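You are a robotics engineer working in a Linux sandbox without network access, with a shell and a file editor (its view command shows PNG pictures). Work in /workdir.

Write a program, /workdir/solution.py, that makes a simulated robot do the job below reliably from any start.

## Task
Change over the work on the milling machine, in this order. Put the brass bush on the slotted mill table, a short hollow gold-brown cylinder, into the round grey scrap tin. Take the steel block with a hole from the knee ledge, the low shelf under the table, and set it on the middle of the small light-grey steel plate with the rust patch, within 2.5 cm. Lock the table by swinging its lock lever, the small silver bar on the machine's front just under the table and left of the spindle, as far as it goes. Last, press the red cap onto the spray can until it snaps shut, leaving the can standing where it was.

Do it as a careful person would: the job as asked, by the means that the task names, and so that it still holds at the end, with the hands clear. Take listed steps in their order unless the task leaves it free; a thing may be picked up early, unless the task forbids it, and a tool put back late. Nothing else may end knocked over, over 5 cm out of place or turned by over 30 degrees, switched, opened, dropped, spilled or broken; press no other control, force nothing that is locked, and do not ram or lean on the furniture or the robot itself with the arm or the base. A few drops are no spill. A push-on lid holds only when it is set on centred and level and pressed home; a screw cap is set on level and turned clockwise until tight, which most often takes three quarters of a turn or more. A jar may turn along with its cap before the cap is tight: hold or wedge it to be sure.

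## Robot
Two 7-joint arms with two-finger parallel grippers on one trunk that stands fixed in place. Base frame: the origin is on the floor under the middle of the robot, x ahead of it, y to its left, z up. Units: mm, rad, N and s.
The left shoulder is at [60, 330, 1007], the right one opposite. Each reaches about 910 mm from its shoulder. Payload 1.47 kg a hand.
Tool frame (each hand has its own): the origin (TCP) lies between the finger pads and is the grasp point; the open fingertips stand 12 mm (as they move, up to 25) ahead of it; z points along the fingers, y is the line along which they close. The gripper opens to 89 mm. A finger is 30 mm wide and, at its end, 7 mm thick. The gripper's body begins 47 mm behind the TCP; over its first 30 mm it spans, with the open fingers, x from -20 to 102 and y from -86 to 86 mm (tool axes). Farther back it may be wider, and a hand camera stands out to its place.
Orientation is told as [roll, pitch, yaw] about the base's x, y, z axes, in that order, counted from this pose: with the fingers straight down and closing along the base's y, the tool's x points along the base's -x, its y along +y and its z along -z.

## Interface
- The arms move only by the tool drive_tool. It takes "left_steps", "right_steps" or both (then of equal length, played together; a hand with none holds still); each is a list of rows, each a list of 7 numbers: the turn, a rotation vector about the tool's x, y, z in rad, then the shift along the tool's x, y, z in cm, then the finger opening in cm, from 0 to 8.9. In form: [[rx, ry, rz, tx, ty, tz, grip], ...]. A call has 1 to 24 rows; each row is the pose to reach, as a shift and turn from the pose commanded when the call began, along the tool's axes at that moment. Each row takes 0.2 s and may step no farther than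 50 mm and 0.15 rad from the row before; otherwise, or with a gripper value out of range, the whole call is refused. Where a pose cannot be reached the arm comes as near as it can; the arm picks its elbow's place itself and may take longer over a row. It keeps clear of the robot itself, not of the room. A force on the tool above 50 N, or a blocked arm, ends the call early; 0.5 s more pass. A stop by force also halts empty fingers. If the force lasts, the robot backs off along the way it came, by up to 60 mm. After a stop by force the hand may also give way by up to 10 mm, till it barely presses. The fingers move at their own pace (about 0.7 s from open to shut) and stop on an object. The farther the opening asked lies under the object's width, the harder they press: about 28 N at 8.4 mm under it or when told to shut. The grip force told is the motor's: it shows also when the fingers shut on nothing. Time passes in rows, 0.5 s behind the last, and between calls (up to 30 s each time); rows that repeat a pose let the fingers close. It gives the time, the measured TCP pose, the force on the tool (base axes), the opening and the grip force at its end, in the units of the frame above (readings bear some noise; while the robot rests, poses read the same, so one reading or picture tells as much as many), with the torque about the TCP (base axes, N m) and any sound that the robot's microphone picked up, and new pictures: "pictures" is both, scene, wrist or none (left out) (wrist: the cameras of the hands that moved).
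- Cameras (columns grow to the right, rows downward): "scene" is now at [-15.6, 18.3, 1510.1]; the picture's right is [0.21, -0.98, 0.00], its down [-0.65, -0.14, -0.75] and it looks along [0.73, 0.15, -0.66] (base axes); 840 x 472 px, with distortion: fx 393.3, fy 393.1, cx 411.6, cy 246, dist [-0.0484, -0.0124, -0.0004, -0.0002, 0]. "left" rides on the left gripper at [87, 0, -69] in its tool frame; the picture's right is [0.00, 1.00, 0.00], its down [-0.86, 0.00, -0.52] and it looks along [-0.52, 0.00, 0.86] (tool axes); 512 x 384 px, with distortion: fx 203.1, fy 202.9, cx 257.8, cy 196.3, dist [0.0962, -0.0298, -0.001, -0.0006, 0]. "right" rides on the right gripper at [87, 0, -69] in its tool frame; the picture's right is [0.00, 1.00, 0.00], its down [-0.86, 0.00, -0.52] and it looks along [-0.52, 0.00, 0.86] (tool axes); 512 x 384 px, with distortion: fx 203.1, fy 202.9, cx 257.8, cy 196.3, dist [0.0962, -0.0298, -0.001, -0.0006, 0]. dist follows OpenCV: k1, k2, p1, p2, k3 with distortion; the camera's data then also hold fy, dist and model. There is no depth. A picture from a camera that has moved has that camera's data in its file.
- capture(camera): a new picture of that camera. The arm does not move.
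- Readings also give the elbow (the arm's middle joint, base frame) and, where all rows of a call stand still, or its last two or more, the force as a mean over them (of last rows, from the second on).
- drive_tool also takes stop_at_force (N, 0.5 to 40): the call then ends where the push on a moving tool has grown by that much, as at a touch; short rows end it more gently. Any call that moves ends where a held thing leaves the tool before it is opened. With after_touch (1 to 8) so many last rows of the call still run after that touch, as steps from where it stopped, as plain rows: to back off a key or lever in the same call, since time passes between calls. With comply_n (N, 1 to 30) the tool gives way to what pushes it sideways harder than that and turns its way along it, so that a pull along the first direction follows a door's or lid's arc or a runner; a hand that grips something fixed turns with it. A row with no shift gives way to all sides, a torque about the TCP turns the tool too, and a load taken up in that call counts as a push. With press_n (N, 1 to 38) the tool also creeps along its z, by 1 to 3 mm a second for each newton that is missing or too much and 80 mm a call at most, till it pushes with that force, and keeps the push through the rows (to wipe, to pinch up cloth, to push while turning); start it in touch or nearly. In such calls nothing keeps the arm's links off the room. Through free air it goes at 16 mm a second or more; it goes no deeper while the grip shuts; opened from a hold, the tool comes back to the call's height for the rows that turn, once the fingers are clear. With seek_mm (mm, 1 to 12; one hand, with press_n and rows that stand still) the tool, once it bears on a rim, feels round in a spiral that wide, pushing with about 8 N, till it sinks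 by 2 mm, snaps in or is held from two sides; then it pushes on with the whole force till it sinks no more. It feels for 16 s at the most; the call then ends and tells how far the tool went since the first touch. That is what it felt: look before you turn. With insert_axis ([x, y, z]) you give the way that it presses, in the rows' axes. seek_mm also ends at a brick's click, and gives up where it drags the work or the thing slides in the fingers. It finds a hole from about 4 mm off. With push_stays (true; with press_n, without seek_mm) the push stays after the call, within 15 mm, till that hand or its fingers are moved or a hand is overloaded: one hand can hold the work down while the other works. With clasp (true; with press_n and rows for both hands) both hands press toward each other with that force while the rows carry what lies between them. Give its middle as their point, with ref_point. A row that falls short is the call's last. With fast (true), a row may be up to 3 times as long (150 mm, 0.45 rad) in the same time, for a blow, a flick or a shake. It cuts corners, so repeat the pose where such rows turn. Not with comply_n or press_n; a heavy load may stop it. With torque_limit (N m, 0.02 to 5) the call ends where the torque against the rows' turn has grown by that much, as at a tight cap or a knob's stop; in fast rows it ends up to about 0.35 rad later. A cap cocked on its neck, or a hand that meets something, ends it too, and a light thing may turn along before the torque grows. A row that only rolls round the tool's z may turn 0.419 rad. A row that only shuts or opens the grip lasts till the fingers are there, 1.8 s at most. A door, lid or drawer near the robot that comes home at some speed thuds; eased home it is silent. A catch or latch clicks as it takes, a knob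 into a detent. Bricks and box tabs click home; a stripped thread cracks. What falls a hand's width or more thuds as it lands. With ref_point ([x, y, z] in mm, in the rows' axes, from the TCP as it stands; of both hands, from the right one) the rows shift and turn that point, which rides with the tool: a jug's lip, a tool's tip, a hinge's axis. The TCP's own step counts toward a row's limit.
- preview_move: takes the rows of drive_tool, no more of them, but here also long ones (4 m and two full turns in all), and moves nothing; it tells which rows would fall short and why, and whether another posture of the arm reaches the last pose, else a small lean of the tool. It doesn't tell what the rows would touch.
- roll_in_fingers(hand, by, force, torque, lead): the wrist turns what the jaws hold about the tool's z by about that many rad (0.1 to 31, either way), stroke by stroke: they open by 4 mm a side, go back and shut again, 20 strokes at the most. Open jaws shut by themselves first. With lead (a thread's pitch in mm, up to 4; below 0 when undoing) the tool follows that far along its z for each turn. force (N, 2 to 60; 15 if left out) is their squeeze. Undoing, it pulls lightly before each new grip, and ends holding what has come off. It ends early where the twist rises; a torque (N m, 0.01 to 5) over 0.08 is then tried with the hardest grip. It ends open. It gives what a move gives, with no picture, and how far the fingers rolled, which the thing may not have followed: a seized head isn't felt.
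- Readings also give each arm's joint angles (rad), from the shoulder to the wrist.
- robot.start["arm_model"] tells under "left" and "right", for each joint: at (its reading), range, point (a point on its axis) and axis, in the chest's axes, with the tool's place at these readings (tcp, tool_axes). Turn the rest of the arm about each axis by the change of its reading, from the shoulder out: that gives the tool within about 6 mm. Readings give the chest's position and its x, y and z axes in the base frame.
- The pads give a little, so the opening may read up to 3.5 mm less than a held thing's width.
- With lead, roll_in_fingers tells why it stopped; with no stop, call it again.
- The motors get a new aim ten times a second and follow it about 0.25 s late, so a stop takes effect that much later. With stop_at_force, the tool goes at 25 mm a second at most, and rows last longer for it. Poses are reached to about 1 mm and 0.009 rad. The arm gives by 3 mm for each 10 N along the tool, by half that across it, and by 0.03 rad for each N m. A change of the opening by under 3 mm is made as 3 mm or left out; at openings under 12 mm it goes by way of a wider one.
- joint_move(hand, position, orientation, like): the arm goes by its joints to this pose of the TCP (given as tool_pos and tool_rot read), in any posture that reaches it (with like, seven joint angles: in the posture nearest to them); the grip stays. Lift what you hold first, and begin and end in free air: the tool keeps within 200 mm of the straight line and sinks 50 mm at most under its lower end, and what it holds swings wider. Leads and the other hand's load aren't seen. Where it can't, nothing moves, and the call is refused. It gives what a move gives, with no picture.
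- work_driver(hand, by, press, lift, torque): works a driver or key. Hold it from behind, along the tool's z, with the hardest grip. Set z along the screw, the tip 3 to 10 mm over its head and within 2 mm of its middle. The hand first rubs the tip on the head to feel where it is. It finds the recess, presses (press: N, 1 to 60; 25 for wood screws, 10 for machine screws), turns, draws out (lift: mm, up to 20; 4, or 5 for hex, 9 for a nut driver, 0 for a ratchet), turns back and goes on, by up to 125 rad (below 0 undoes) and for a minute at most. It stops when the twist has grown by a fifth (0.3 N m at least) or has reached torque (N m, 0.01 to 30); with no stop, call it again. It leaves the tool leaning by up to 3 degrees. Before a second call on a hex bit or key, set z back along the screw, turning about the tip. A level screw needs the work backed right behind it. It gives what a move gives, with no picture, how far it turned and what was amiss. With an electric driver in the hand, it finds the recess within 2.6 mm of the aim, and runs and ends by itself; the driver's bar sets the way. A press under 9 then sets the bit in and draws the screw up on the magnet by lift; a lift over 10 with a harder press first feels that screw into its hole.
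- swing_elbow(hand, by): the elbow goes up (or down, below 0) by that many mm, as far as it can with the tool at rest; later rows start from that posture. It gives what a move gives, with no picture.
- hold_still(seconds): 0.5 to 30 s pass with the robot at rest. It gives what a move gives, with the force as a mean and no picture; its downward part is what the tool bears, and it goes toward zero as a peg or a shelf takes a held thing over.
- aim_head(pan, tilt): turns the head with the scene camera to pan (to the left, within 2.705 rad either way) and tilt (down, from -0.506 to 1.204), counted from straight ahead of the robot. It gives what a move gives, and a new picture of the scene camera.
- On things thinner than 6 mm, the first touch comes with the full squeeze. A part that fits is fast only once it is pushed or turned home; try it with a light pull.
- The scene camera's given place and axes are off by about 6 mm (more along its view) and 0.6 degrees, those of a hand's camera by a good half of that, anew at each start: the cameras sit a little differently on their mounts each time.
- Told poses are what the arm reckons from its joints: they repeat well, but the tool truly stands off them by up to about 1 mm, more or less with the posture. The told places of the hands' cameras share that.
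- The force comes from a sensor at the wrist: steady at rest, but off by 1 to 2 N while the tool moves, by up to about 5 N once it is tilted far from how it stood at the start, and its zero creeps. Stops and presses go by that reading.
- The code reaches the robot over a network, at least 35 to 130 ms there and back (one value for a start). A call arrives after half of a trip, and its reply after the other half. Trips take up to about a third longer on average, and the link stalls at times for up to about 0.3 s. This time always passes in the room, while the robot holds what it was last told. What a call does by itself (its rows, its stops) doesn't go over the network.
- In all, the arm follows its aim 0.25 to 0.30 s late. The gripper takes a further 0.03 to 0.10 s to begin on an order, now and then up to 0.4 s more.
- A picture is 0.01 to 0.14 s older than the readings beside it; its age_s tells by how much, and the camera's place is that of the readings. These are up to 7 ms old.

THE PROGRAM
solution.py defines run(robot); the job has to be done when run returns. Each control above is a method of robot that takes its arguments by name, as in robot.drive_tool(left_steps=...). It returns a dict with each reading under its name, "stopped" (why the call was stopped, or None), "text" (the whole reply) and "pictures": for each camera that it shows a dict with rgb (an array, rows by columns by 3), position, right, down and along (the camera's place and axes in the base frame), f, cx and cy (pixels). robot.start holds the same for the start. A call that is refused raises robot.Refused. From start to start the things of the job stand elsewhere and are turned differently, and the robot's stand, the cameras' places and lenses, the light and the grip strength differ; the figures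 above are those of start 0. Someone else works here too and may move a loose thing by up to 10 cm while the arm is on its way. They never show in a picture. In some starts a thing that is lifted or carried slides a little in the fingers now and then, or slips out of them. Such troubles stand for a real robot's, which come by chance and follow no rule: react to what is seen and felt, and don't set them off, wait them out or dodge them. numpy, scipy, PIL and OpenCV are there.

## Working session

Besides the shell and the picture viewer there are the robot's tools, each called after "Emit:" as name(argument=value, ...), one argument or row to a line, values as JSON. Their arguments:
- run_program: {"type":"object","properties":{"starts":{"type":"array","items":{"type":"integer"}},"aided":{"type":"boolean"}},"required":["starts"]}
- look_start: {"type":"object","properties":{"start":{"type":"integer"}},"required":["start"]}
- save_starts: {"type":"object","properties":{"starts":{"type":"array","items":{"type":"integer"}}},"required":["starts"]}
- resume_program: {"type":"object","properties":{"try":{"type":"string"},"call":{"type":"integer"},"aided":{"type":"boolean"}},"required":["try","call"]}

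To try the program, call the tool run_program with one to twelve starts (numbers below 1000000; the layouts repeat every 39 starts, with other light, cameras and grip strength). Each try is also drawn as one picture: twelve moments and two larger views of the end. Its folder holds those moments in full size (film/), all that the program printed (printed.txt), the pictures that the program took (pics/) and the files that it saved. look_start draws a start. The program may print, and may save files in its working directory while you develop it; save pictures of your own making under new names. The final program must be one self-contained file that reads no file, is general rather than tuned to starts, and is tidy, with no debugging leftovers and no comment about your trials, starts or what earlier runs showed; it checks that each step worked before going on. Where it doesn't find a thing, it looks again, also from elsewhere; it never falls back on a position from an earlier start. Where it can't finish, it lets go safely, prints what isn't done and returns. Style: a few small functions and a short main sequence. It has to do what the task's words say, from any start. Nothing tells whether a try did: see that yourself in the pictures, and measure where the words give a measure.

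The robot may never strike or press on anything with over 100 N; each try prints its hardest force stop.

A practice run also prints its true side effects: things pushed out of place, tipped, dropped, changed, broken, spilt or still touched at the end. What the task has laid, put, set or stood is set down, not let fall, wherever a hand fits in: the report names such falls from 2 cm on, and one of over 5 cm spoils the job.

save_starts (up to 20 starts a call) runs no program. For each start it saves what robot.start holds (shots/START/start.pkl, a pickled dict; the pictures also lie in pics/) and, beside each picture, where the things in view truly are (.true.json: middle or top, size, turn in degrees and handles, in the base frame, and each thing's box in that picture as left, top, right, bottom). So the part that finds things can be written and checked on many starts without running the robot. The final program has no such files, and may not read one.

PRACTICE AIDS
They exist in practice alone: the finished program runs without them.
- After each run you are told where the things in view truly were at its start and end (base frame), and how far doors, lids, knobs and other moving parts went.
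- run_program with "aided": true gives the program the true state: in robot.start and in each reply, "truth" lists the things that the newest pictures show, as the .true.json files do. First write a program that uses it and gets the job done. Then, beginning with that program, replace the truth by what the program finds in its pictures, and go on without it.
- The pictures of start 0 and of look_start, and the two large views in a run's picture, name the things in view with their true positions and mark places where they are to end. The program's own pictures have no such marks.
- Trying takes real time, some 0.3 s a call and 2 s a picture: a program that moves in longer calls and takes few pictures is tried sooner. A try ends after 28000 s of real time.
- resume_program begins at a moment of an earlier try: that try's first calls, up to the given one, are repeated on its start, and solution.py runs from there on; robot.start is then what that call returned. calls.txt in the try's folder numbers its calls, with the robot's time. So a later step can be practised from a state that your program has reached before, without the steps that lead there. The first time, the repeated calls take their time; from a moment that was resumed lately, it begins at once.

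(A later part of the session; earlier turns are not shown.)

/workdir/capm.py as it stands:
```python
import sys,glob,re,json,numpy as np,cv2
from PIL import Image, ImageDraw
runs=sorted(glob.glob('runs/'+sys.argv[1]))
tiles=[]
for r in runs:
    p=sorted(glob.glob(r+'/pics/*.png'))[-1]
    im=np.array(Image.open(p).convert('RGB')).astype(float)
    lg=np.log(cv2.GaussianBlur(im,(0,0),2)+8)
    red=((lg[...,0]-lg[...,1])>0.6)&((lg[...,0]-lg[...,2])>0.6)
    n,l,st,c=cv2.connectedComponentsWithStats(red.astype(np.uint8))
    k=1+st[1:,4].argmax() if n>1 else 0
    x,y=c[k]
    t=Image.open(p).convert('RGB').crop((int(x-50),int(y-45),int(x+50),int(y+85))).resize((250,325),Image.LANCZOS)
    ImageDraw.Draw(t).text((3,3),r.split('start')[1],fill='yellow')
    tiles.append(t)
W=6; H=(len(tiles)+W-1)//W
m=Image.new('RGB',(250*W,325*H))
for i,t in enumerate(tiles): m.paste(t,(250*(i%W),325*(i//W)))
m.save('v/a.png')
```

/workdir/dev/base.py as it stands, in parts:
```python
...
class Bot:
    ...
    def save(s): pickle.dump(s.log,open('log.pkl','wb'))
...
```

View /workdir/v/a.png

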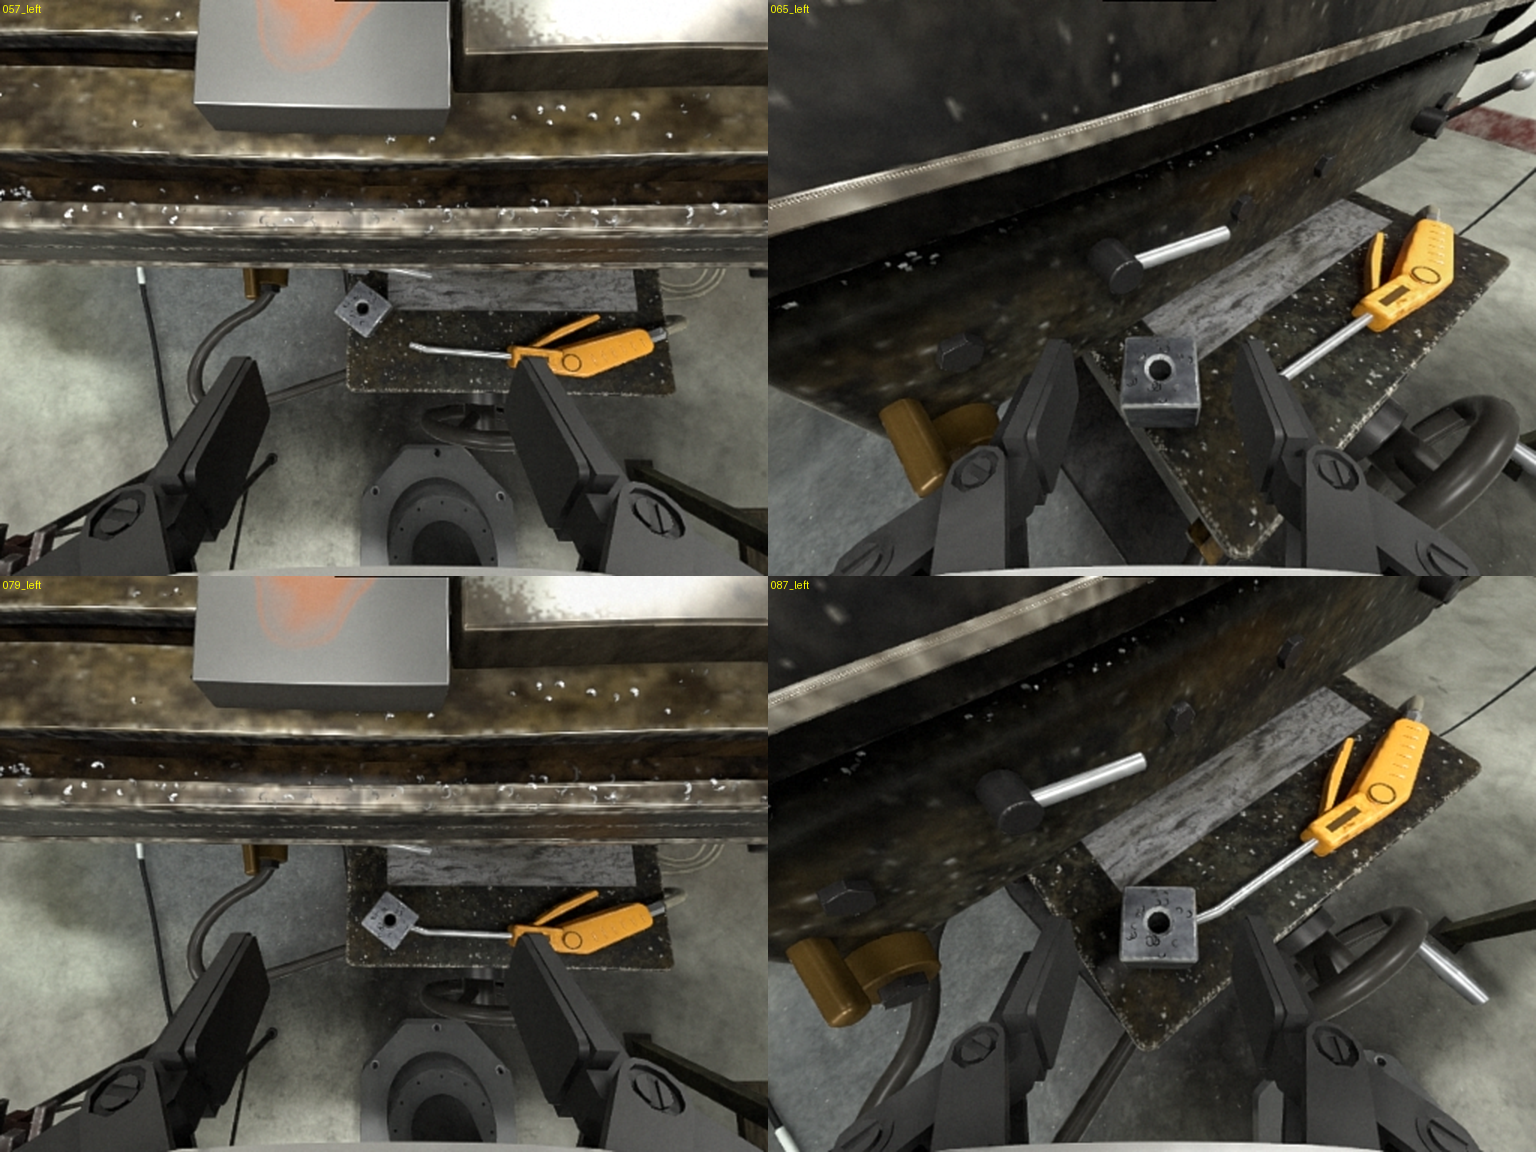

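Emit:
run_program(
  starts=[247,248,249,250,251,252,253,254,255,256,257,258],
)

```text
start 247: the program ran to its end; ended at 255 s after 140 calls; force stops 0; side effects: none; picture: runs/031_start247/film.png
truly, at the start (base frame, mm): blind bush middle [665.0, 242.0, 978.0], turned -90.0 degrees; scrap tin middle [643.0, 384.0, 970.0], turned 29.0 degrees; half-chamfered steel block middle [492.0, 165.0, 746.0], turned -76.0 degrees; steel plate middle [665.0, 242.0, 948.0], turned -90.0 degrees; table lock lever middle [570.0, 165.0, 815.0], turned to 0.0 degrees (shut 0.0, open 70.0); penetrating oil can middle [694.0, -276.0, 1021.0], turned -155.0 degrees; quill middle [725.0, 30.0, 1292.0], slid to -0.0 (shut 0.0, open 60.0); lid middle [605.0, -130.0, 963.0], turned -90.0 degrees; spindle middle [725.0, 30.0, 1168.0], turned to 0.0 degrees (shut 0.0, open 360.0)
truly, at the end (base frame, mm): blind bush middle [639.0, 381.0, 974.0], turned -76.0 degrees; scrap tin middle [641.0, 382.0, 970.0], turned 30.0 degrees; half-chamfered steel block middle [665.0, 240.0, 974.0], turned -99.0 degrees; steel plate middle [665.0, 242.0, 948.0], turned -90.0 degrees; table lock lever middle [570.0, 172.0, 806.0], turned to 70.0 degrees (shut 0.0, open 70.0); penetrating oil can middle [694.0, -276.0, 1021.0], turned -155.0 degrees; green tray middle [50.0, -920.0, 914.0], turned -89.0 degrees
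truly, parts that move: table lock lever turns from 0 (shut) to 70 (open) degrees: 0 at the start, 0 to 70 on the way, 70 at the end; quill slides from 0 (shut) to 60 (open) mm: -0 at the start, -0 to -0 on the way, -0 at the end; spindle turns from 0 (shut) to 360 (open) degrees: 0 at the start, 0 to 0 on the way, 0 at the end; saddle lock lever turns from 0 (shut) to 70 (open) degrees: 0 at the start, 0 to 0 on the way, 0 at the end; mill table slides from -60 (shut) to 60 (open) mm: 0 at the start, 0 to 0 on the way, 0 at the end; right table handwheel turns from 0 (shut) to 360 (open) degrees: 0 at the start, 0 to 0 on the way, 0 at the end; left table handwheel turns from 0 (shut) to 360 (open) degrees: 0 at the start, 0 to 0 on the way, 0 at the end; saddle slides from -20 (shut) to 40 (open) mm: 0 at the start, 0 to 0 on the way, 0 at the end
All done.

start 248: the program ran to its end; ended at 291 s after 165 calls; force stops 0; side effects: none; picture: runs/031_start248/film.png
truly, at the start (base frame, mm): blind bush middle [665.0, 233.0, 978.0], turned -90.0 degrees; scrap tin middle [708.0, 398.0, 970.0], turned 102.0 degrees; half-chamfered steel block middle [542.0, 173.0, 747.0], turned 33.0 degrees; steel plate middle [665.0, 233.0, 948.0], turned -90.0 degrees; table lock lever middle [570.0, 165.0, 815.0], turned to 0.0 degrees (shut 0.0, open 70.0); penetrating oil can middle [633.0, -223.0, 1021.0], turned 125.0 degrees; quill lock lever middle [693.0, -98.0, 1332.0], turned to 0.0 degrees (shut 0.0, open 80.0); lid middle [605.0, -130.0, 963.0], turned -90.0 degrees; quill middle [725.0, 30.0, 1292.0], slid to -0.0 (shut 0.0, open 60.0); spindle middle [725.0, 30.0, 1168.0], turned to 0.0 degrees (shut 0.0, open 360.0)
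truly, at the end (base frame, mm): blind bush middle [706.0, 402.0, 974.0], turned -74.0 degrees; scrap tin middle [705.0, 401.0, 970.0], turned 101.0 degrees; half-chamfered steel block middle [667.0, 231.0, 974.0], turned 43.0 degrees; steel plate middle [665.0, 233.0, 948.0], turned -90.0 degrees; table lock lever middle [570.0, 172.0, 806.0], turned to 70.0 degrees (shut 0.0, open 70.0); penetrating oil can middle [633.0, -222.0, 1021.0], turned 125.0 degrees; green tray middle [50.0, -920.0, 914.0], turned -89.0 degrees
truly, parts that move: table lock lever turns from 0 (shut) to 70 (open) degrees: 0 at the start, 0 to 70 on the way, 70 at the end; quill lock lever turns from 0 (shut) to 80 (open) degrees: 0 at the start, 0 to 0 on the way, 0 at the end; quill slides from 0 (shut) to 60 (open) mm: -0 at the start, -0 to -0 on the way, -0 at the end; spindle turns from 0 (shut) to 360 (open) degrees: 0 at the start, 0 to 0 on the way, 0 at the end; saddle lock lever turns from 0 (shut) to 70 (open) degrees: 0 at the start, 0 to 0 on the way, 0 at the end; mill table slides from -60 (shut) to 60 (open) mm: 0 at the start, 0 to 0 on the way, 0 at the end; right table handwheel turns from 0 (shut) to 360 (open) degrees: 0 at the start, 0 to 0 on the way, 0 at the end; left table handwheel turns from 0 (shut) to 360 (open) degrees: 0 at the start, 0 to 0 on the way, 0 at the end
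All done.

start 249: the program ran to its end; ended at 275 s after 155 calls; force stops 0; side effects: none; picture: runs/031_start249/film.png
truly, at the start (base frame, mm): blind bush middle [665.0, 230.0, 978.0], turned -90.0 degrees; scrap tin middle [682.0, 366.0, 970.0], turned -140.0 degrees; half-chamfered steel block middle [524.0, 175.0, 746.0], turned -75.0 degrees; steel plate middle [665.0, 230.0, 948.0], turned -90.0 degrees; table lock lever middle [570.0, 165.0, 815.0], turned to 0.0 degrees (shut 0.0, open 70.0); penetrating oil can middle [643.0, -238.0, 1021.0], turned 80.0 degrees; lid middle [605.0, -130.0, 963.0], turned -90.0 degrees; quill lock lever middle [693.0, -98.0, 1332.0], turned to 0.0 degrees (shut 0.0, open 80.0); spindle middle [725.0, 30.0, 1168.0], turned to 0.0 degrees (shut 0.0, open 360.0); quill middle [725.0, 30.0, 1292.0], slid to -0.0 (shut 0.0, open 60.0)
truly, at the end (base frame, mm): blind bush middle [675.0, 363.0, 974.0], turned -39.0 degrees; scrap tin middle [676.0, 363.0, 970.0], turned -138.0 degrees; half-chamfered steel block middle [665.0, 232.0, 974.0], turned -47.0 degrees; steel plate middle [665.0, 230.0, 948.0], turned -90.0 degrees; table lock lever middle [570.0, 172.0, 806.0], turned to 70.0 degrees (shut 0.0, open 70.0); penetrating oil can middle [642.0, -238.0, 1021.0], turned 80.0 degrees; raw steel block middle [373.0, -840.0, 922.0], turned -89.0 degrees; green tray middle [50.0, -920.0, 914.0], turned -89.0 degrees; red tray middle [330.0, -920.0, 914.0], turned -91.0 degrees; raw steel block middle [373.0, -920.0, 922.0], turned -86.0 degrees; plug gauge middle [-126.0, -849.0, 908.0], turned -75.0 degrees; raw steel block middle [373.0, -1000.0, 922.0], turned -83.0 degrees
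truly, parts that move: table lock lever turns from 0 (shut) to 70 (open) degrees: 0 at the start, 0 to 70 on the way, 70 at the end; quill lock lever turns from 0 (shut) to 80 (open) degrees: 0 at the start, 0 to 0 on the way, 0 at the end; spindle turns from 0 (shut) to 360 (open) degrees: 0 at the start, 0 to 0 on the way, 0 at the end; quill slides from 0 (shut) to 60 (open) mm: -0 at the start, -0 to -0 on the way, -0 at the end; saddle lock lever turns from 0 (shut) to 70 (open) degrees: 0 at the start, 0 to 0 on the way, 0 at the end; mill table slides from -60 (shut) to 60 (open) mm: 0 at the start, 0 to 0 on the way, 0 at the end; right table handwheel turns from 0 (shut) to 360 (open) degrees: 0 at the start, 0 to 0 on the way, 0 at the end; left table handwheel turns from 0 (shut) to 360 (open) degrees: 0 at the start, 0 to 0 on the way, 0 at the end
All done.

start 250: the program ran to its end; ended at 268 s after 154 calls; force stops 0; side effects: none; picture: runs/031_start250/film.png
truly, at the start (base frame, mm): blind bush middle [665.0, 227.0, 978.0], turned -90.0 degrees; scrap tin middle [713.0, 375.0, 970.0], turned 97.0 degrees; half-chamfered steel block middle [520.0, 172.0, 746.0], turned 81.0 degrees; steel plate middle [665.0, 227.0, 948.0], turned -90.0 degrees; table lock lever middle [570.0, 165.0, 815.0], turned to 0.0 degrees (shut 0.0, open 70.0); penetrating oil can middle [621.0, -224.0, 1021.0], turned 177.0 degrees; quill middle [725.0, 30.0, 1292.0], slid to -0.0 (shut 0.0, open 60.0); lid middle [605.0, -130.0, 963.0], turned -90.0 degrees; spindle middle [725.0, 30.0, 1168.0], turned to 0.0 degrees (shut 0.0, open 360.0)
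truly, at the end (base frame, mm): blind bush middle [715.0, 376.0, 974.0], turned -75.0 degrees; scrap tin middle [713.0, 375.0, 970.0], turned 97.0 degrees; half-chamfered steel block middle [666.0, 227.0, 974.0], turned 81.0 degrees; steel plate middle [665.0, 227.0, 948.0], turned -90.0 degrees; table lock lever middle [570.0, 172.0, 806.0], turned to 70.0 degrees (shut 0.0, open 70.0); penetrating oil can middle [621.0, -224.0, 1021.0], turned 177.0 degrees; green tray middle [50.0, -920.0, 914.0], turned -89.0 degrees; red tray middle [330.0, -920.0, 914.0], turned -91.0 degrees; raw steel block middle [373.0, -920.0, 922.0], turned -86.0 degrees; plug gauge middle [-126.0, -849.0, 908.0], turned -75.0 degrees
truly, parts that move: table lock lever turns from 0 (shut) to 70 (open) degrees: 0 at the start, 0 to 70 on the way, 70 at the end; quill slides from 0 (shut) to 60 (open) mm: -0 at the start, -0 to -0 on the way, -0 at the end; spindle turns from 0 (shut) to 360 (open) degrees: 0 at the start, 0 to 0 on the way, 0 at the end; saddle lock lever turns from 0 (shut) to 70 (open) degrees: 0 at the start, 0 to 0 on the way, 0 at the end; mill table slides from -60 (shut) to 60 (open) mm: 0 at the start, 0 to 0 on the way, 0 at the end; right table handwheel turns from 0 (shut) to 360 (open) degrees: 0 at the start, 0 to 0 on the way, 0 at the end; left table handwheel turns from 0 (shut) to 360 (open) degrees: 0 at the start, 0 to 0 on the way, 0 at the end; saddle slides from -20 (shut) to 40 (open) mm: 0 at the start, 0 to 0 on the way, 0 at the end
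All done.

start 251: the program ran to its end; ended at 269 s after 158 calls; force stops 0; side effects: none; picture: runs/031_start251/film.png
truly, at the start (base frame, mm): blind bush middle [615.0, 287.0, 978.0], turned -90.0 degrees; scrap tin middle [637.0, 401.0, 970.0], turned 179.0 degrees; half-chamfered steel block middle [442.0, 215.0, 746.0], turned -76.0 degrees; steel plate middle [615.0, 287.0, 948.0], turned -90.0 degrees; table lock lever middle [520.0, 215.0, 815.0], turned to 0.0 degrees (shut 0.0, open 70.0); penetrating oil can middle [633.0, -194.0, 1021.0], turned -162.0 degrees; lid middle [555.0, -80.0, 963.0], turned -90.0 degrees; spindle middle [675.0, 80.0, 1168.0], turned to 0.0 degrees (shut 0.0, open 360.0); quill middle [675.0, 80.0, 1292.0], slid to -0.0 (shut 0.0, open 60.0)
truly, at the end (base frame, mm): blind bush middle [636.0, 398.0, 974.0], turned -79.0 degrees; scrap tin middle [636.0, 399.0, 970.0], turned 179.0 degrees; half-chamfered steel block middle [615.0, 287.0, 974.0], turned -41.0 degrees; steel plate middle [615.0, 287.0, 948.0], turned -90.0 degrees; table lock lever middle [520.0, 222.0, 806.0], turned to 70.0 degrees (shut 0.0, open 70.0); penetrating oil can middle [632.0, -194.0, 1021.0], turned -163.0 degrees; raw steel block middle [235.0, -790.0, 922.0], turned -98.0 degrees; red tray middle [280.0, -870.0, 914.0], turned -91.0 degrees; green tray middle [0.0, -870.0, 914.0], turned -89.0 degrees; plug gauge middle [-176.0, -799.0, 908.0], turned -75.0 degrees
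truly, parts that move: table lock lever turns from 0 (shut) to 70 (open) degrees: 0 at the start, 0 to 70 on the way, 70 at the end; spindle turns from 0 (shut) to 360 (open) degrees: 0 at the start, 0 to 0 on the way, 0 at the end; quill slides from 0 (shut) to 60 (open) mm: -0 at the start, -0 to -0 on the way, -0 at the end; saddle lock lever turns from 0 (shut) to 70 (open) degrees: 0 at the start, 0 to 0 on the way, 0 at the end; mill table slides from -60 (shut) to 60 (open) mm: 0 at the start, 0 to 0 on the way, 0 at the end; right table handwheel turns from 0 (shut) to 360 (open) degrees: 0 at the start, 0 to 0 on the way, 0 at the end; left table handwheel turns from 0 (shut) to 360 (open) degrees: 0 at the start, 0 to 0 on the way, 0 at the end; saddle slides from -20 (shut) to 40 (open) mm: 0 at the start, 0 to 0 on the way, 0 at the end
All done.

start 252: the program ran to its end; ended at 291 s after 167 calls; force stops 0; side effects: none; picture: runs/031_start252/film.png
truly, at the start (base frame, mm): blind bush middle [615.0, 274.0, 978.0], turned -90.0 degrees; scrap tin middle [660.0, 433.0, 970.0], turned 174.0 degrees; half-chamfered steel block middle [455.0, 225.0, 746.0], turned -115.0 degrees; steel plate middle [615.0, 274.0, 948.0], turned -90.0 degrees; table lock lever middle [520.0, 215.0, 815.0], turned to 0.0 degrees (shut 0.0, open 70.0); penetrating oil can middle [536.0, -174.0, 1021.0], turned -162.0 degrees; mains switch middle [508.0, 25.0, 1422.0], turned to 90.0 degrees (shut 0.0, open 90.0); quill lock lever middle [643.0, -48.0, 1332.0], turned to 0.0 degrees (shut 0.0, open 80.0); lid middle [555.0, -80.0, 963.0], turned -90.0 degrees; spindle middle [675.0, 80.0, 1168.0], turned to 0.0 degrees (shut 0.0, open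 360.0); quill middle [675.0, 80.0, 1292.0], slid to -0.0 (shut 0.0, open 60.0); flat file middle [681.0, -326.0, 947.0], turned -94.0 degrees; saddle lock lever middle [513.0, -122.0, 805.0], turned to 0.0 degrees (shut 0.0, open 70.0)
truly, at the end (base frame, mm): blind bush middle [661.0, 428.0, 974.0], turned -74.0 degrees; scrap tin middle [659.0, 430.0, 970.0], turned 174.0 degrees; half-chamfered steel block middle [614.0, 272.0, 974.0], turned -132.0 degrees; steel plate middle [615.0, 274.0, 948.0], turned -90.0 degrees; table lock lever middle [520.0, 222.0, 806.0], turned to 70.0 degrees (shut 0.0, open 70.0); penetrating oil can middle [535.0, -174.0, 1021.0], turned -162.0 degrees; raw steel block middle [235.0, -790.0, 922.0], turned -98.0 degrees; red tray middle [280.0, -870.0, 914.0], turned -91.0 degrees; green tray middle [0.0, -870.0, 914.0], turned -89.0 degrees; plug gauge middle [-176.0, -799.0, 908.0], turned -75.0 degrees
truly, parts that move: table lock lever turns from 0 (shut) to 70 (open) degrees: 0 at the start, 0 to 70 on the way, 70 at the end; mains switch turns from 0 (shut) to 90 (open) degrees: 90 at the start, 90 to 90 on the way, 90 at the end; quill lock lever turns from 0 (shut) to 80 (open) degrees: 0 at the start, 0 to 0 on the way, 0 at the end; spindle turns from 0 (shut) to 360 (open) degrees: 0 at the start, 0 to 0 on the way, 0 at the end; quill slides from 0 (shut) to 60 (open) mm: -0 at the start, -0 to -0 on the way, -0 at the end; saddle lock lever turns from 0 (shut) to 70 (open) degrees: 0 at the start, 0 to 0 on the way, 0 at the end; left table handwheel turns from 0 (shut) to 360 (open) degrees: 0 at the start, 0 to 0 on the way, 0 at the end; mill table slides from -60 (shut) to 60 (open) mm: 0 at the start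, 0 to 0 on the way, 0 at the end
All done.

start 253: the program ran to its end; ended at 278 s after 158 calls; force stops 0; side effects: none; picture: runs/031_start253/film.png
truly, at the start (base frame, mm): blind bush middle [615.0, 305.0, 978.0], turned -90.0 degrees; scrap tin middle [595.0, 453.0, 970.0], turned -90.0 degrees; half-chamfered steel block middle [486.0, 224.0, 747.0], turned -123.0 degrees; steel plate middle [615.0, 305.0, 948.0], turned -90.0 degrees; table lock lever middle [520.0, 215.0, 815.0], turned to 0.0 degrees (shut 0.0, open 70.0); penetrating oil can middle [637.0, -260.0, 1021.0], turned 0.0 degrees; quill lock lever middle [643.0, -48.0, 1332.0], turned to 0.0 degrees (shut 0.0, open 80.0); lid middle [555.0, -80.0, 963.0], turned -90.0 degrees; quill middle [675.0, 80.0, 1292.0], slid to -0.0 (shut 0.0, open 60.0); spindle middle [675.0, 80.0, 1168.0], turned to 0.0 degrees (shut 0.0, open 360.0)
truly, at the end (base frame, mm): blind bush middle [594.0, 455.0, 974.0], turned -74.0 degrees; scrap tin middle [595.0, 454.0, 970.0], turned -90.0 degrees; half-chamfered steel block middle [615.0, 303.0, 974.0], turned -131.0 degrees; steel plate middle [615.0, 305.0, 948.0], turned -90.0 degrees; table lock lever middle [520.0, 222.0, 806.0], turned to 70.0 degrees (shut 0.0, open 70.0); penetrating oil can middle [637.0, -260.0, 1021.0], turned 0.0 degrees; raw steel block middle [235.0, -790.0, 922.0], turned -98.0 degrees; red tray middle [280.0, -870.0, 914.0], turned -91.0 degrees; green tray middle [0.0, -870.0, 914.0], turned -89.0 degrees; plug gauge middle [-176.0, -799.0, 908.0], turned -75.0 degrees
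truly, parts that move: table lock lever turns from 0 (shut) to 70 (open) degrees: 0 at the start, 0 to 70 on the way, 70 at the end; quill lock lever turns from 0 (shut) to 80 (open) degrees: 0 at the start, 0 to 0 on the way, 0 at the end; quill slides from 0 (shut) to 60 (open) mm: -0 at the start, -0 to -0 on the way, -0 at the end; spindle turns from 0 (shut) to 360 (open) degrees: 0 at the start, 0 to 0 on the way, 0 at the end; left table handwheel turns from 0 (shut) to 360 (open) degrees: 0 at the start, 0 to 0 on the way, 0 at the end; saddle lock lever turns from 0 (shut) to 70 (open) degrees: 0 at the start, 0 to 0 on the way, 0 at the end; mill table slides from -60 (shut) to 60 (open) mm: 0 at the start, 0 to 0 on the way, 0 at the end; right table handwheel turns from 0 (shut) to 360 (open) degrees: 0 at the start, 0 to 0 on the way, 0 at the end
All done.

start 254: the program ran to its end; ended at 281 s after 162 calls; force stops 0; side effects: none; picture: runs/031_start254/film.png
truly, at the start (base frame, mm): blind bush middle [643.0, -298.0, 978.0], turned -135.0 degrees; scrap tin middle [825.0, -264.0, 970.0], turned -48.0 degrees; half-chamfered steel block middle [465.0, -231.0, 746.0], turned -121.0 degrees; steel plate middle [643.0, -298.0, 948.0], turned -135.0 degrees; table lock lever middle [520.0, -286.0, 815.0], turned to 0.0 degrees (shut 0.0, open 70.0); penetrating oil can middle [298.0, -620.0, 1021.0], turned -94.0 degrees; quill lock lever middle [421.0, -560.0, 1332.0], turned to 0.0 degrees (shut 0.0, open 80.0); spindle middle [534.0, -491.0, 1168.0], turned to 0.0 degrees (shut 0.0, open 360.0); lid middle [336.0, -520.0, 963.0], turned -135.0 degrees
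truly, at the end (base frame, mm): blind bush middle [827.0, -266.0, 974.0], turned -133.0 degrees; scrap tin middle [824.0, -266.0, 970.0], turned -48.0 degrees; half-chamfered steel block middle [642.0, -299.0, 974.0], turned -87.0 degrees; steel plate middle [643.0, -298.0, 948.0], turned -135.0 degrees; table lock lever middle [525.0, -282.0, 806.0], turned to 70.0 degrees (shut 0.0, open 70.0); penetrating oil can middle [298.0, -621.0, 1021.0], turned -94.0 degrees; flat file middle [252.0, -783.0, 947.0], turned -139.0 degrees; lid middle [298.0, -621.0, 1093.0], turned -101.0 degrees; right table handwheel middle [137.0, -823.0, 858.0], turned to 0.0 degrees (shut 0.0, open 360.0)
truly, parts that move: table lock lever turns from 0 (shut) to 70 (open) degrees: 0 at the start, 0 to 70 on the way, 70 at the end; quill lock lever turns from 0 (shut) to 80 (open) degrees: 0 at the start, 0 to 0 on the way, 0 at the end; spindle turns from 0 (shut) to 360 (open) degrees: 0 at the start, 0 to 0 on the way, 0 at the end; mill table slides from -60 (shut) to 60 (open) mm: 0 at the start, 0 to 0 on the way, 0 at the end; saddle lock lever turns from 0 (shut) to 70 (open) degrees: 0 at the start, 0 to 0 on the way, 0 at the end; orange air gun trigger turns from 0 (shut) to 14 (open) degrees: -0 at the start, -0 to -0 on the way, -0 at the end; left table handwheel turns from 0 (shut) to 360 (open) degrees: 0 at the start, 0 to 0 on the way, 0 at the end; saddle slides from -20 (shut) to 40 (open) mm: 0 at the start, 0 to 0 on the way, 0 at the end
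All done.

start 255: the program ran to its end; ended at 243 s after 142 calls; force stops 0; side effects: none; picture: runs/031_start255/film.png
truly, at the start (base frame, mm): blind bush middle [665.0, 252.0, 978.0], turned -90.0 degrees; scrap tin middle [645.0, 400.0, 970.0], turned -90.0 degrees; half-chamfered steel block middle [492.0, 165.0, 746.0], turned -76.0 degrees; steel plate middle [665.0, 252.0, 948.0], turned -90.0 degrees; table lock lever middle [570.0, 165.0, 815.0], turned to 0.0 degrees (shut 0.0, open 70.0); penetrating oil can middle [755.0, -186.0, 1021.0], turned -116.0 degrees; mains switch middle [558.0, -25.0, 1422.0], turned to 90.0 degrees (shut 0.0, open 90.0); quill lock lever middle [693.0, -98.0, 1332.0], turned to 0.0 degrees (shut 0.0, open 80.0); lid middle [605.0, -130.0, 963.0], turned -90.0 degrees; quill middle [725.0, 30.0, 1292.0], slid to -0.0 (shut 0.0, open 60.0)
truly, at the end (base frame, mm): blind bush middle [643.0, 404.0, 974.0], turned -75.0 degrees; scrap tin middle [643.0, 403.0, 970.0], turned -90.0 degrees; half-chamfered steel block middle [665.0, 252.0, 974.0], turned -97.0 degrees; steel plate middle [665.0, 252.0, 948.0], turned -90.0 degrees; table lock lever middle [570.0, 172.0, 806.0], turned to 70.0 degrees (shut 0.0, open 70.0); penetrating oil can middle [755.0, -186.0, 1021.0], turned -116.0 degrees; green tray middle [50.0, -920.0, 914.0], turned -89.0 degrees; red tray middle [330.0, -920.0, 914.0], turned -91.0 degrees
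truly, parts that move: table lock lever turns from 0 (shut) to 70 (open) degrees: 0 at the start, 0 to 70 on the way, 70 at the end; mains switch turns from 0 (shut) to 90 (open) degrees: 90 at the start, 90 to 90 on the way, 90 at the end; quill lock lever turns from 0 (shut) to 80 (open) degrees: 0 at the start, 0 to 0 on the way, 0 at the end; quill slides from 0 (shut) to 60 (open) mm: -0 at the start, -0 to -0 on the way, -0 at the end; spindle turns from 0 (shut) to 360 (open) degrees: 0 at the start, 0 to 0 on the way, 0 at the end; saddle lock lever turns from 0 (shut) to 70 (open) degrees: 0 at the start, 0 to 0 on the way, 0 at the end; mill table slides from -60 (shut) to 60 (open) mm: 0 at the start, 0 to 0 on the way, 0 at the end; right table handwheel turns from 0 (shut) to 360 (open) degrees: 0 at the start, 0 to 0 on the way, 0 at the end
All done.

start 256: the program ran to its end; ended at 330 s after 186 calls; force stops 0; side effects: none; picture: runs/031_start256/film.png
truly, at the start (base frame, mm): blind bush middle [565.0, 238.0, 978.0], turned -90.0 degrees; scrap tin middle [609.0, 368.0, 970.0], turned -171.0 degrees; half-chamfered steel block middle [441.0, 173.0, 747.0], turned 152.0 degrees; steel plate middle [565.0, 238.0, 948.0], turned -90.0 degrees; table lock lever middle [470.0, 165.0, 815.0], turned to 0.0 degrees (shut 0.0, open 70.0); penetrating oil can middle [691.0, -286.0, 1021.0], turned 93.0 degrees; mains switch middle [458.0, -25.0, 1422.0], turned to 90.0 degrees (shut 0.0, open 90.0); quill lock lever middle [593.0, -98.0, 1332.0], turned to 0.0 degrees (shut 0.0, open 80.0); quill middle [625.0, 30.0, 1292.0], slid to -0.0 (shut 0.0, open 60.0); spindle middle [625.0, 30.0, 1168.0], turned to 0.0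 degrees (shut 0.0, open 360.0); lid middle [505.0, -130.0, 963.0], turned -90.0 degrees
truly, at the end (base frame, mm): blind bush middle [605.0, 366.0, 974.0], turned -74.0 degrees; scrap tin middle [607.0, 367.0, 970.0], turned -170.0 degrees; half-chamfered steel block middle [564.0, 235.0, 974.0], turned 138.0 degrees; steel plate middle [565.0, 238.0, 948.0], turned -90.0 degrees; table lock lever middle [470.0, 172.0, 806.0], turned to 70.0 degrees (shut 0.0, open 70.0); penetrating oil can middle [691.0, -286.0, 1021.0], turned 93.0 degrees; red tray middle [230.0, -920.0, 914.0], turned -91.0 degrees; green tray middle [-50.0, -920.0, 914.0], turned -89.0 degrees
truly, parts that move: table lock lever turns from 0 (shut) to 70 (open) degrees: 0 at the start, 0 to 70 on the way, 70 at the end; mains switch turns from 0 (shut) to 90 (open) degrees: 90 at the start, 90 to 90 on the way, 90 at the end; quill lock lever turns from 0 (shut) to 80 (open) degrees: 0 at the start, 0 to 0 on the way, 0 at the end; quill slides from 0 (shut) to 60 (open) mm: -0 at the start, -0 to -0 on the way, -0 at the end; spindle turns from 0 (shut) to 360 (open) degrees: 0 at the start, 0 to 0 on the way, 0 at the end; saddle lock lever turns from 0 (shut) to 70 (open) degrees: 0 at the start, 0 to 0 on the way, 0 at the end; mill table slides from -60 (shut) to 60 (open) mm: 0 at the start, 0 to 0 on the way, 0 at the end; right table handwheel turns from 0 (shut) to 360 (open) degrees: 0 at the start, 0 to 0 on the way, 0 at the end
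set_block: the right hand did not get through (stopped in row 2 (right hand): the force on the tool changed by as much as was asked; the commanded pose now lies on the row's line, as far along as the tool got)
All done.

start 257: the program ran to its end; ended at 262 s after 153 calls; force stops 0; side effects: none; picture: runs/031_start257/film.png
truly, at the start (base frame, mm): blind bush middle [765.0, 227.0, 978.0], turned -90.0 degrees; scrap tin middle [745.0, 376.0, 970.0], turned -90.0 degrees; half-chamfered steel block middle [579.0, 167.0, 746.0], turned -174.0 degrees; steel plate middle [765.0, 227.0, 948.0], turned -90.0 degrees; table lock lever middle [670.0, 165.0, 815.0], turned to 0.0 degrees (shut 0.0, open 70.0); penetrating oil can middle [725.0, -228.0, 1021.0], turned -68.0 degrees; mains switch middle [658.0, -25.0, 1422.0], turned to 90.0 degrees (shut 0.0, open 90.0); speed dial middle [658.0, -25.0, 1475.0], turned to 0.0 degrees (shut -50.0, open 50.0)
truly, at the end (base frame, mm): blind bush middle [746.0, 374.0, 974.0], turned -78.0 degrees; scrap tin middle [745.0, 374.0, 970.0], turned -90.0 degrees; half-chamfered steel block middle [766.0, 227.0, 974.0], turned 171.0 degrees; steel plate middle [765.0, 227.0, 948.0], turned -90.0 degrees; table lock lever middle [670.0, 172.0, 806.0], turned to 70.0 degrees (shut 0.0, open 70.0); penetrating oil can middle [723.0, -229.0, 1021.0], turned -69.0 degrees; green tray middle [150.0, -920.0, 914.0], turned -89.0 degrees; plug gauge middle [-26.0, -849.0, 908.0], turned -75.0 degrees; red tray middle [430.0, -920.0, 914.0], turned -91.0 degrees
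truly, parts that move: table lock lever turns from 0 (shut) to 70 (open) degrees: 0 at the start, 0 to 70 on the way, 70 at the end; mains switch turns from 0 (shut) to 90 (open) degrees: 90 at the start, 90 to 90 on the way, 90 at the end; speed dial turns from -50 (shut) to 50 (open) degrees: 0 at the start, 0 to 0 on the way, 0 at the end; quill lock lever turns from 0 (shut) to 80 (open) degrees: 0 at the start, 0 to 0 on the way, 0 at the end; spindle turns from 0 (shut) to 360 (open) degrees: 0 at the start, 0 to 0 on the way, 0 at the end; quill slides from 0 (shut) to 60 (open) mm: -0 at the start, -0 to -0 on the way, -0 at the end; stop button slides from 0 (shut) to 5 (open) mm: -0 at the start, -0 to -0 on the way, -0 at the end; start button slides from 0 (shut) to 5 (open) mm: -0 at the start, -0 to -0 on the way, -0 at the end
All done.

start 258: the program ran to its end; ended at 279 s after 158 calls; force stops 0; side effects: none; picture: runs/031_start258/film.png
truly, at the start (base frame, mm): blind bush middle [601.0, 256.0, 978.0], turned -90.0 degrees; scrap tin middle [621.0, 387.0, 970.0], turned -99.0 degrees; half-chamfered steel block middle [492.0, 215.0, 746.0], turned -76.0 degrees; steel plate middle [601.0, 256.0, 948.0], turned -90.0 degrees; table lock lever middle [570.0, 215.0, 815.0], turned to 0.0 degrees (shut 0.0, open 70.0); penetrating oil can middle [708.0, -178.0, 1021.0], turned 28.0 degrees; lid middle [605.0, -80.0, 963.0], turned -90.0 degrees; spindle middle [725.0, 80.0, 1168.0], turned to 0.0 degrees (shut 0.0, open 360.0); quill middle [725.0, 80.0, 1292.0], slid to -0.0 (shut 0.0, open 60.0); saddle lock lever middle [563.0, -122.0, 805.0], turned to 0.0 degrees (shut 0.0, open 70.0)
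truly, at the end (base frame, mm): blind bush middle [616.0, 386.0, 974.0], turned -75.0 degrees; scrap tin middle [618.0, 386.0, 970.0], turned -99.0 degrees; half-chamfered steel block middle [667.0, 250.0, 974.0], turned -47.0 degrees; steel plate middle [666.0, 249.0, 948.0], turned -92.0 degrees; table lock lever middle [570.0, 222.0, 806.0], turned to 70.0 degrees (shut 0.0, open 70.0); penetrating oil can middle [708.0, -178.0, 1021.0], turned 28.0 degrees; raw steel block middle [373.0, -790.0, 922.0], turned -89.0 degrees; green tray middle [50.0, -870.0, 914.0], turned -89.0 degrees; red tray middle [330.0, -870.0, 914.0], turned -91.0 degrees; plug gauge middle [-126.0, -799.0, 908.0], turned -75.0 degrees
truly, parts that move: table lock lever turns from 0 (shut) to 70 (open) degrees: 0 at the start, 0 to 70 on the way, 70 at the end; spindle turns from 0 (shut) to 360 (open) degrees: 0 at the start, 0 to 0 on the way, 0 at the end; quill slides from 0 (shut) to 60 (open) mm: -0 at the start, -0 to -0 on the way, -0 at the end; saddle lock lever turns from 0 (shut) to 70 (open) degrees: 0 at the start, 0 to 0 on the way, 0 at the end; mill table slides from -60 (shut) to 60 (open) mm: 0 at the start, 0 to 0 on the way, 0 at the end; right table handwheel turns from 0 (shut) to 360 (open) degrees: 0 at the start, 0 to 0 on the way, 0 at the end; left table handwheel turns from 0 (shut) to 360 (open) degrees: 0 at the start, 0 to 0 on the way, 0 at the end; saddle slides from -20 (shut) to 40 (open) mm: 0 at the start, 0 to 0 on the way, 0 at the end
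All done.
```

```bash
cd /workdir && python capm.py '031_*' && cp v/a.png v/caps.png && python - <<'E'
from PIL import Image, ImageDraw
import glob,os,json
for run,out,n in (('031_start258','v/a.png',16),('031_start256','v/b.png',20)):
    ps=[p for p in sorted(glob.glob(f'runs/{run}/pics/*.png')) if not os.path.basename(p).startswith(('000','001','002'))][:n]
    m=Image.new('RGB',(384*4,288*((len(ps)+3)//4)))
    for i,p in enumerate(ps):
        t=Image.open(p).convert('RGB').resize((384,288),Image.LANCZOS)
        ImageDraw.Draw(t).text((3,3),os.path.basename(p),fill='yellow'); m.paste(t,(384*(i%4),288*(i//4)))
    m.save(out)
E
```

```text
(no output)
```

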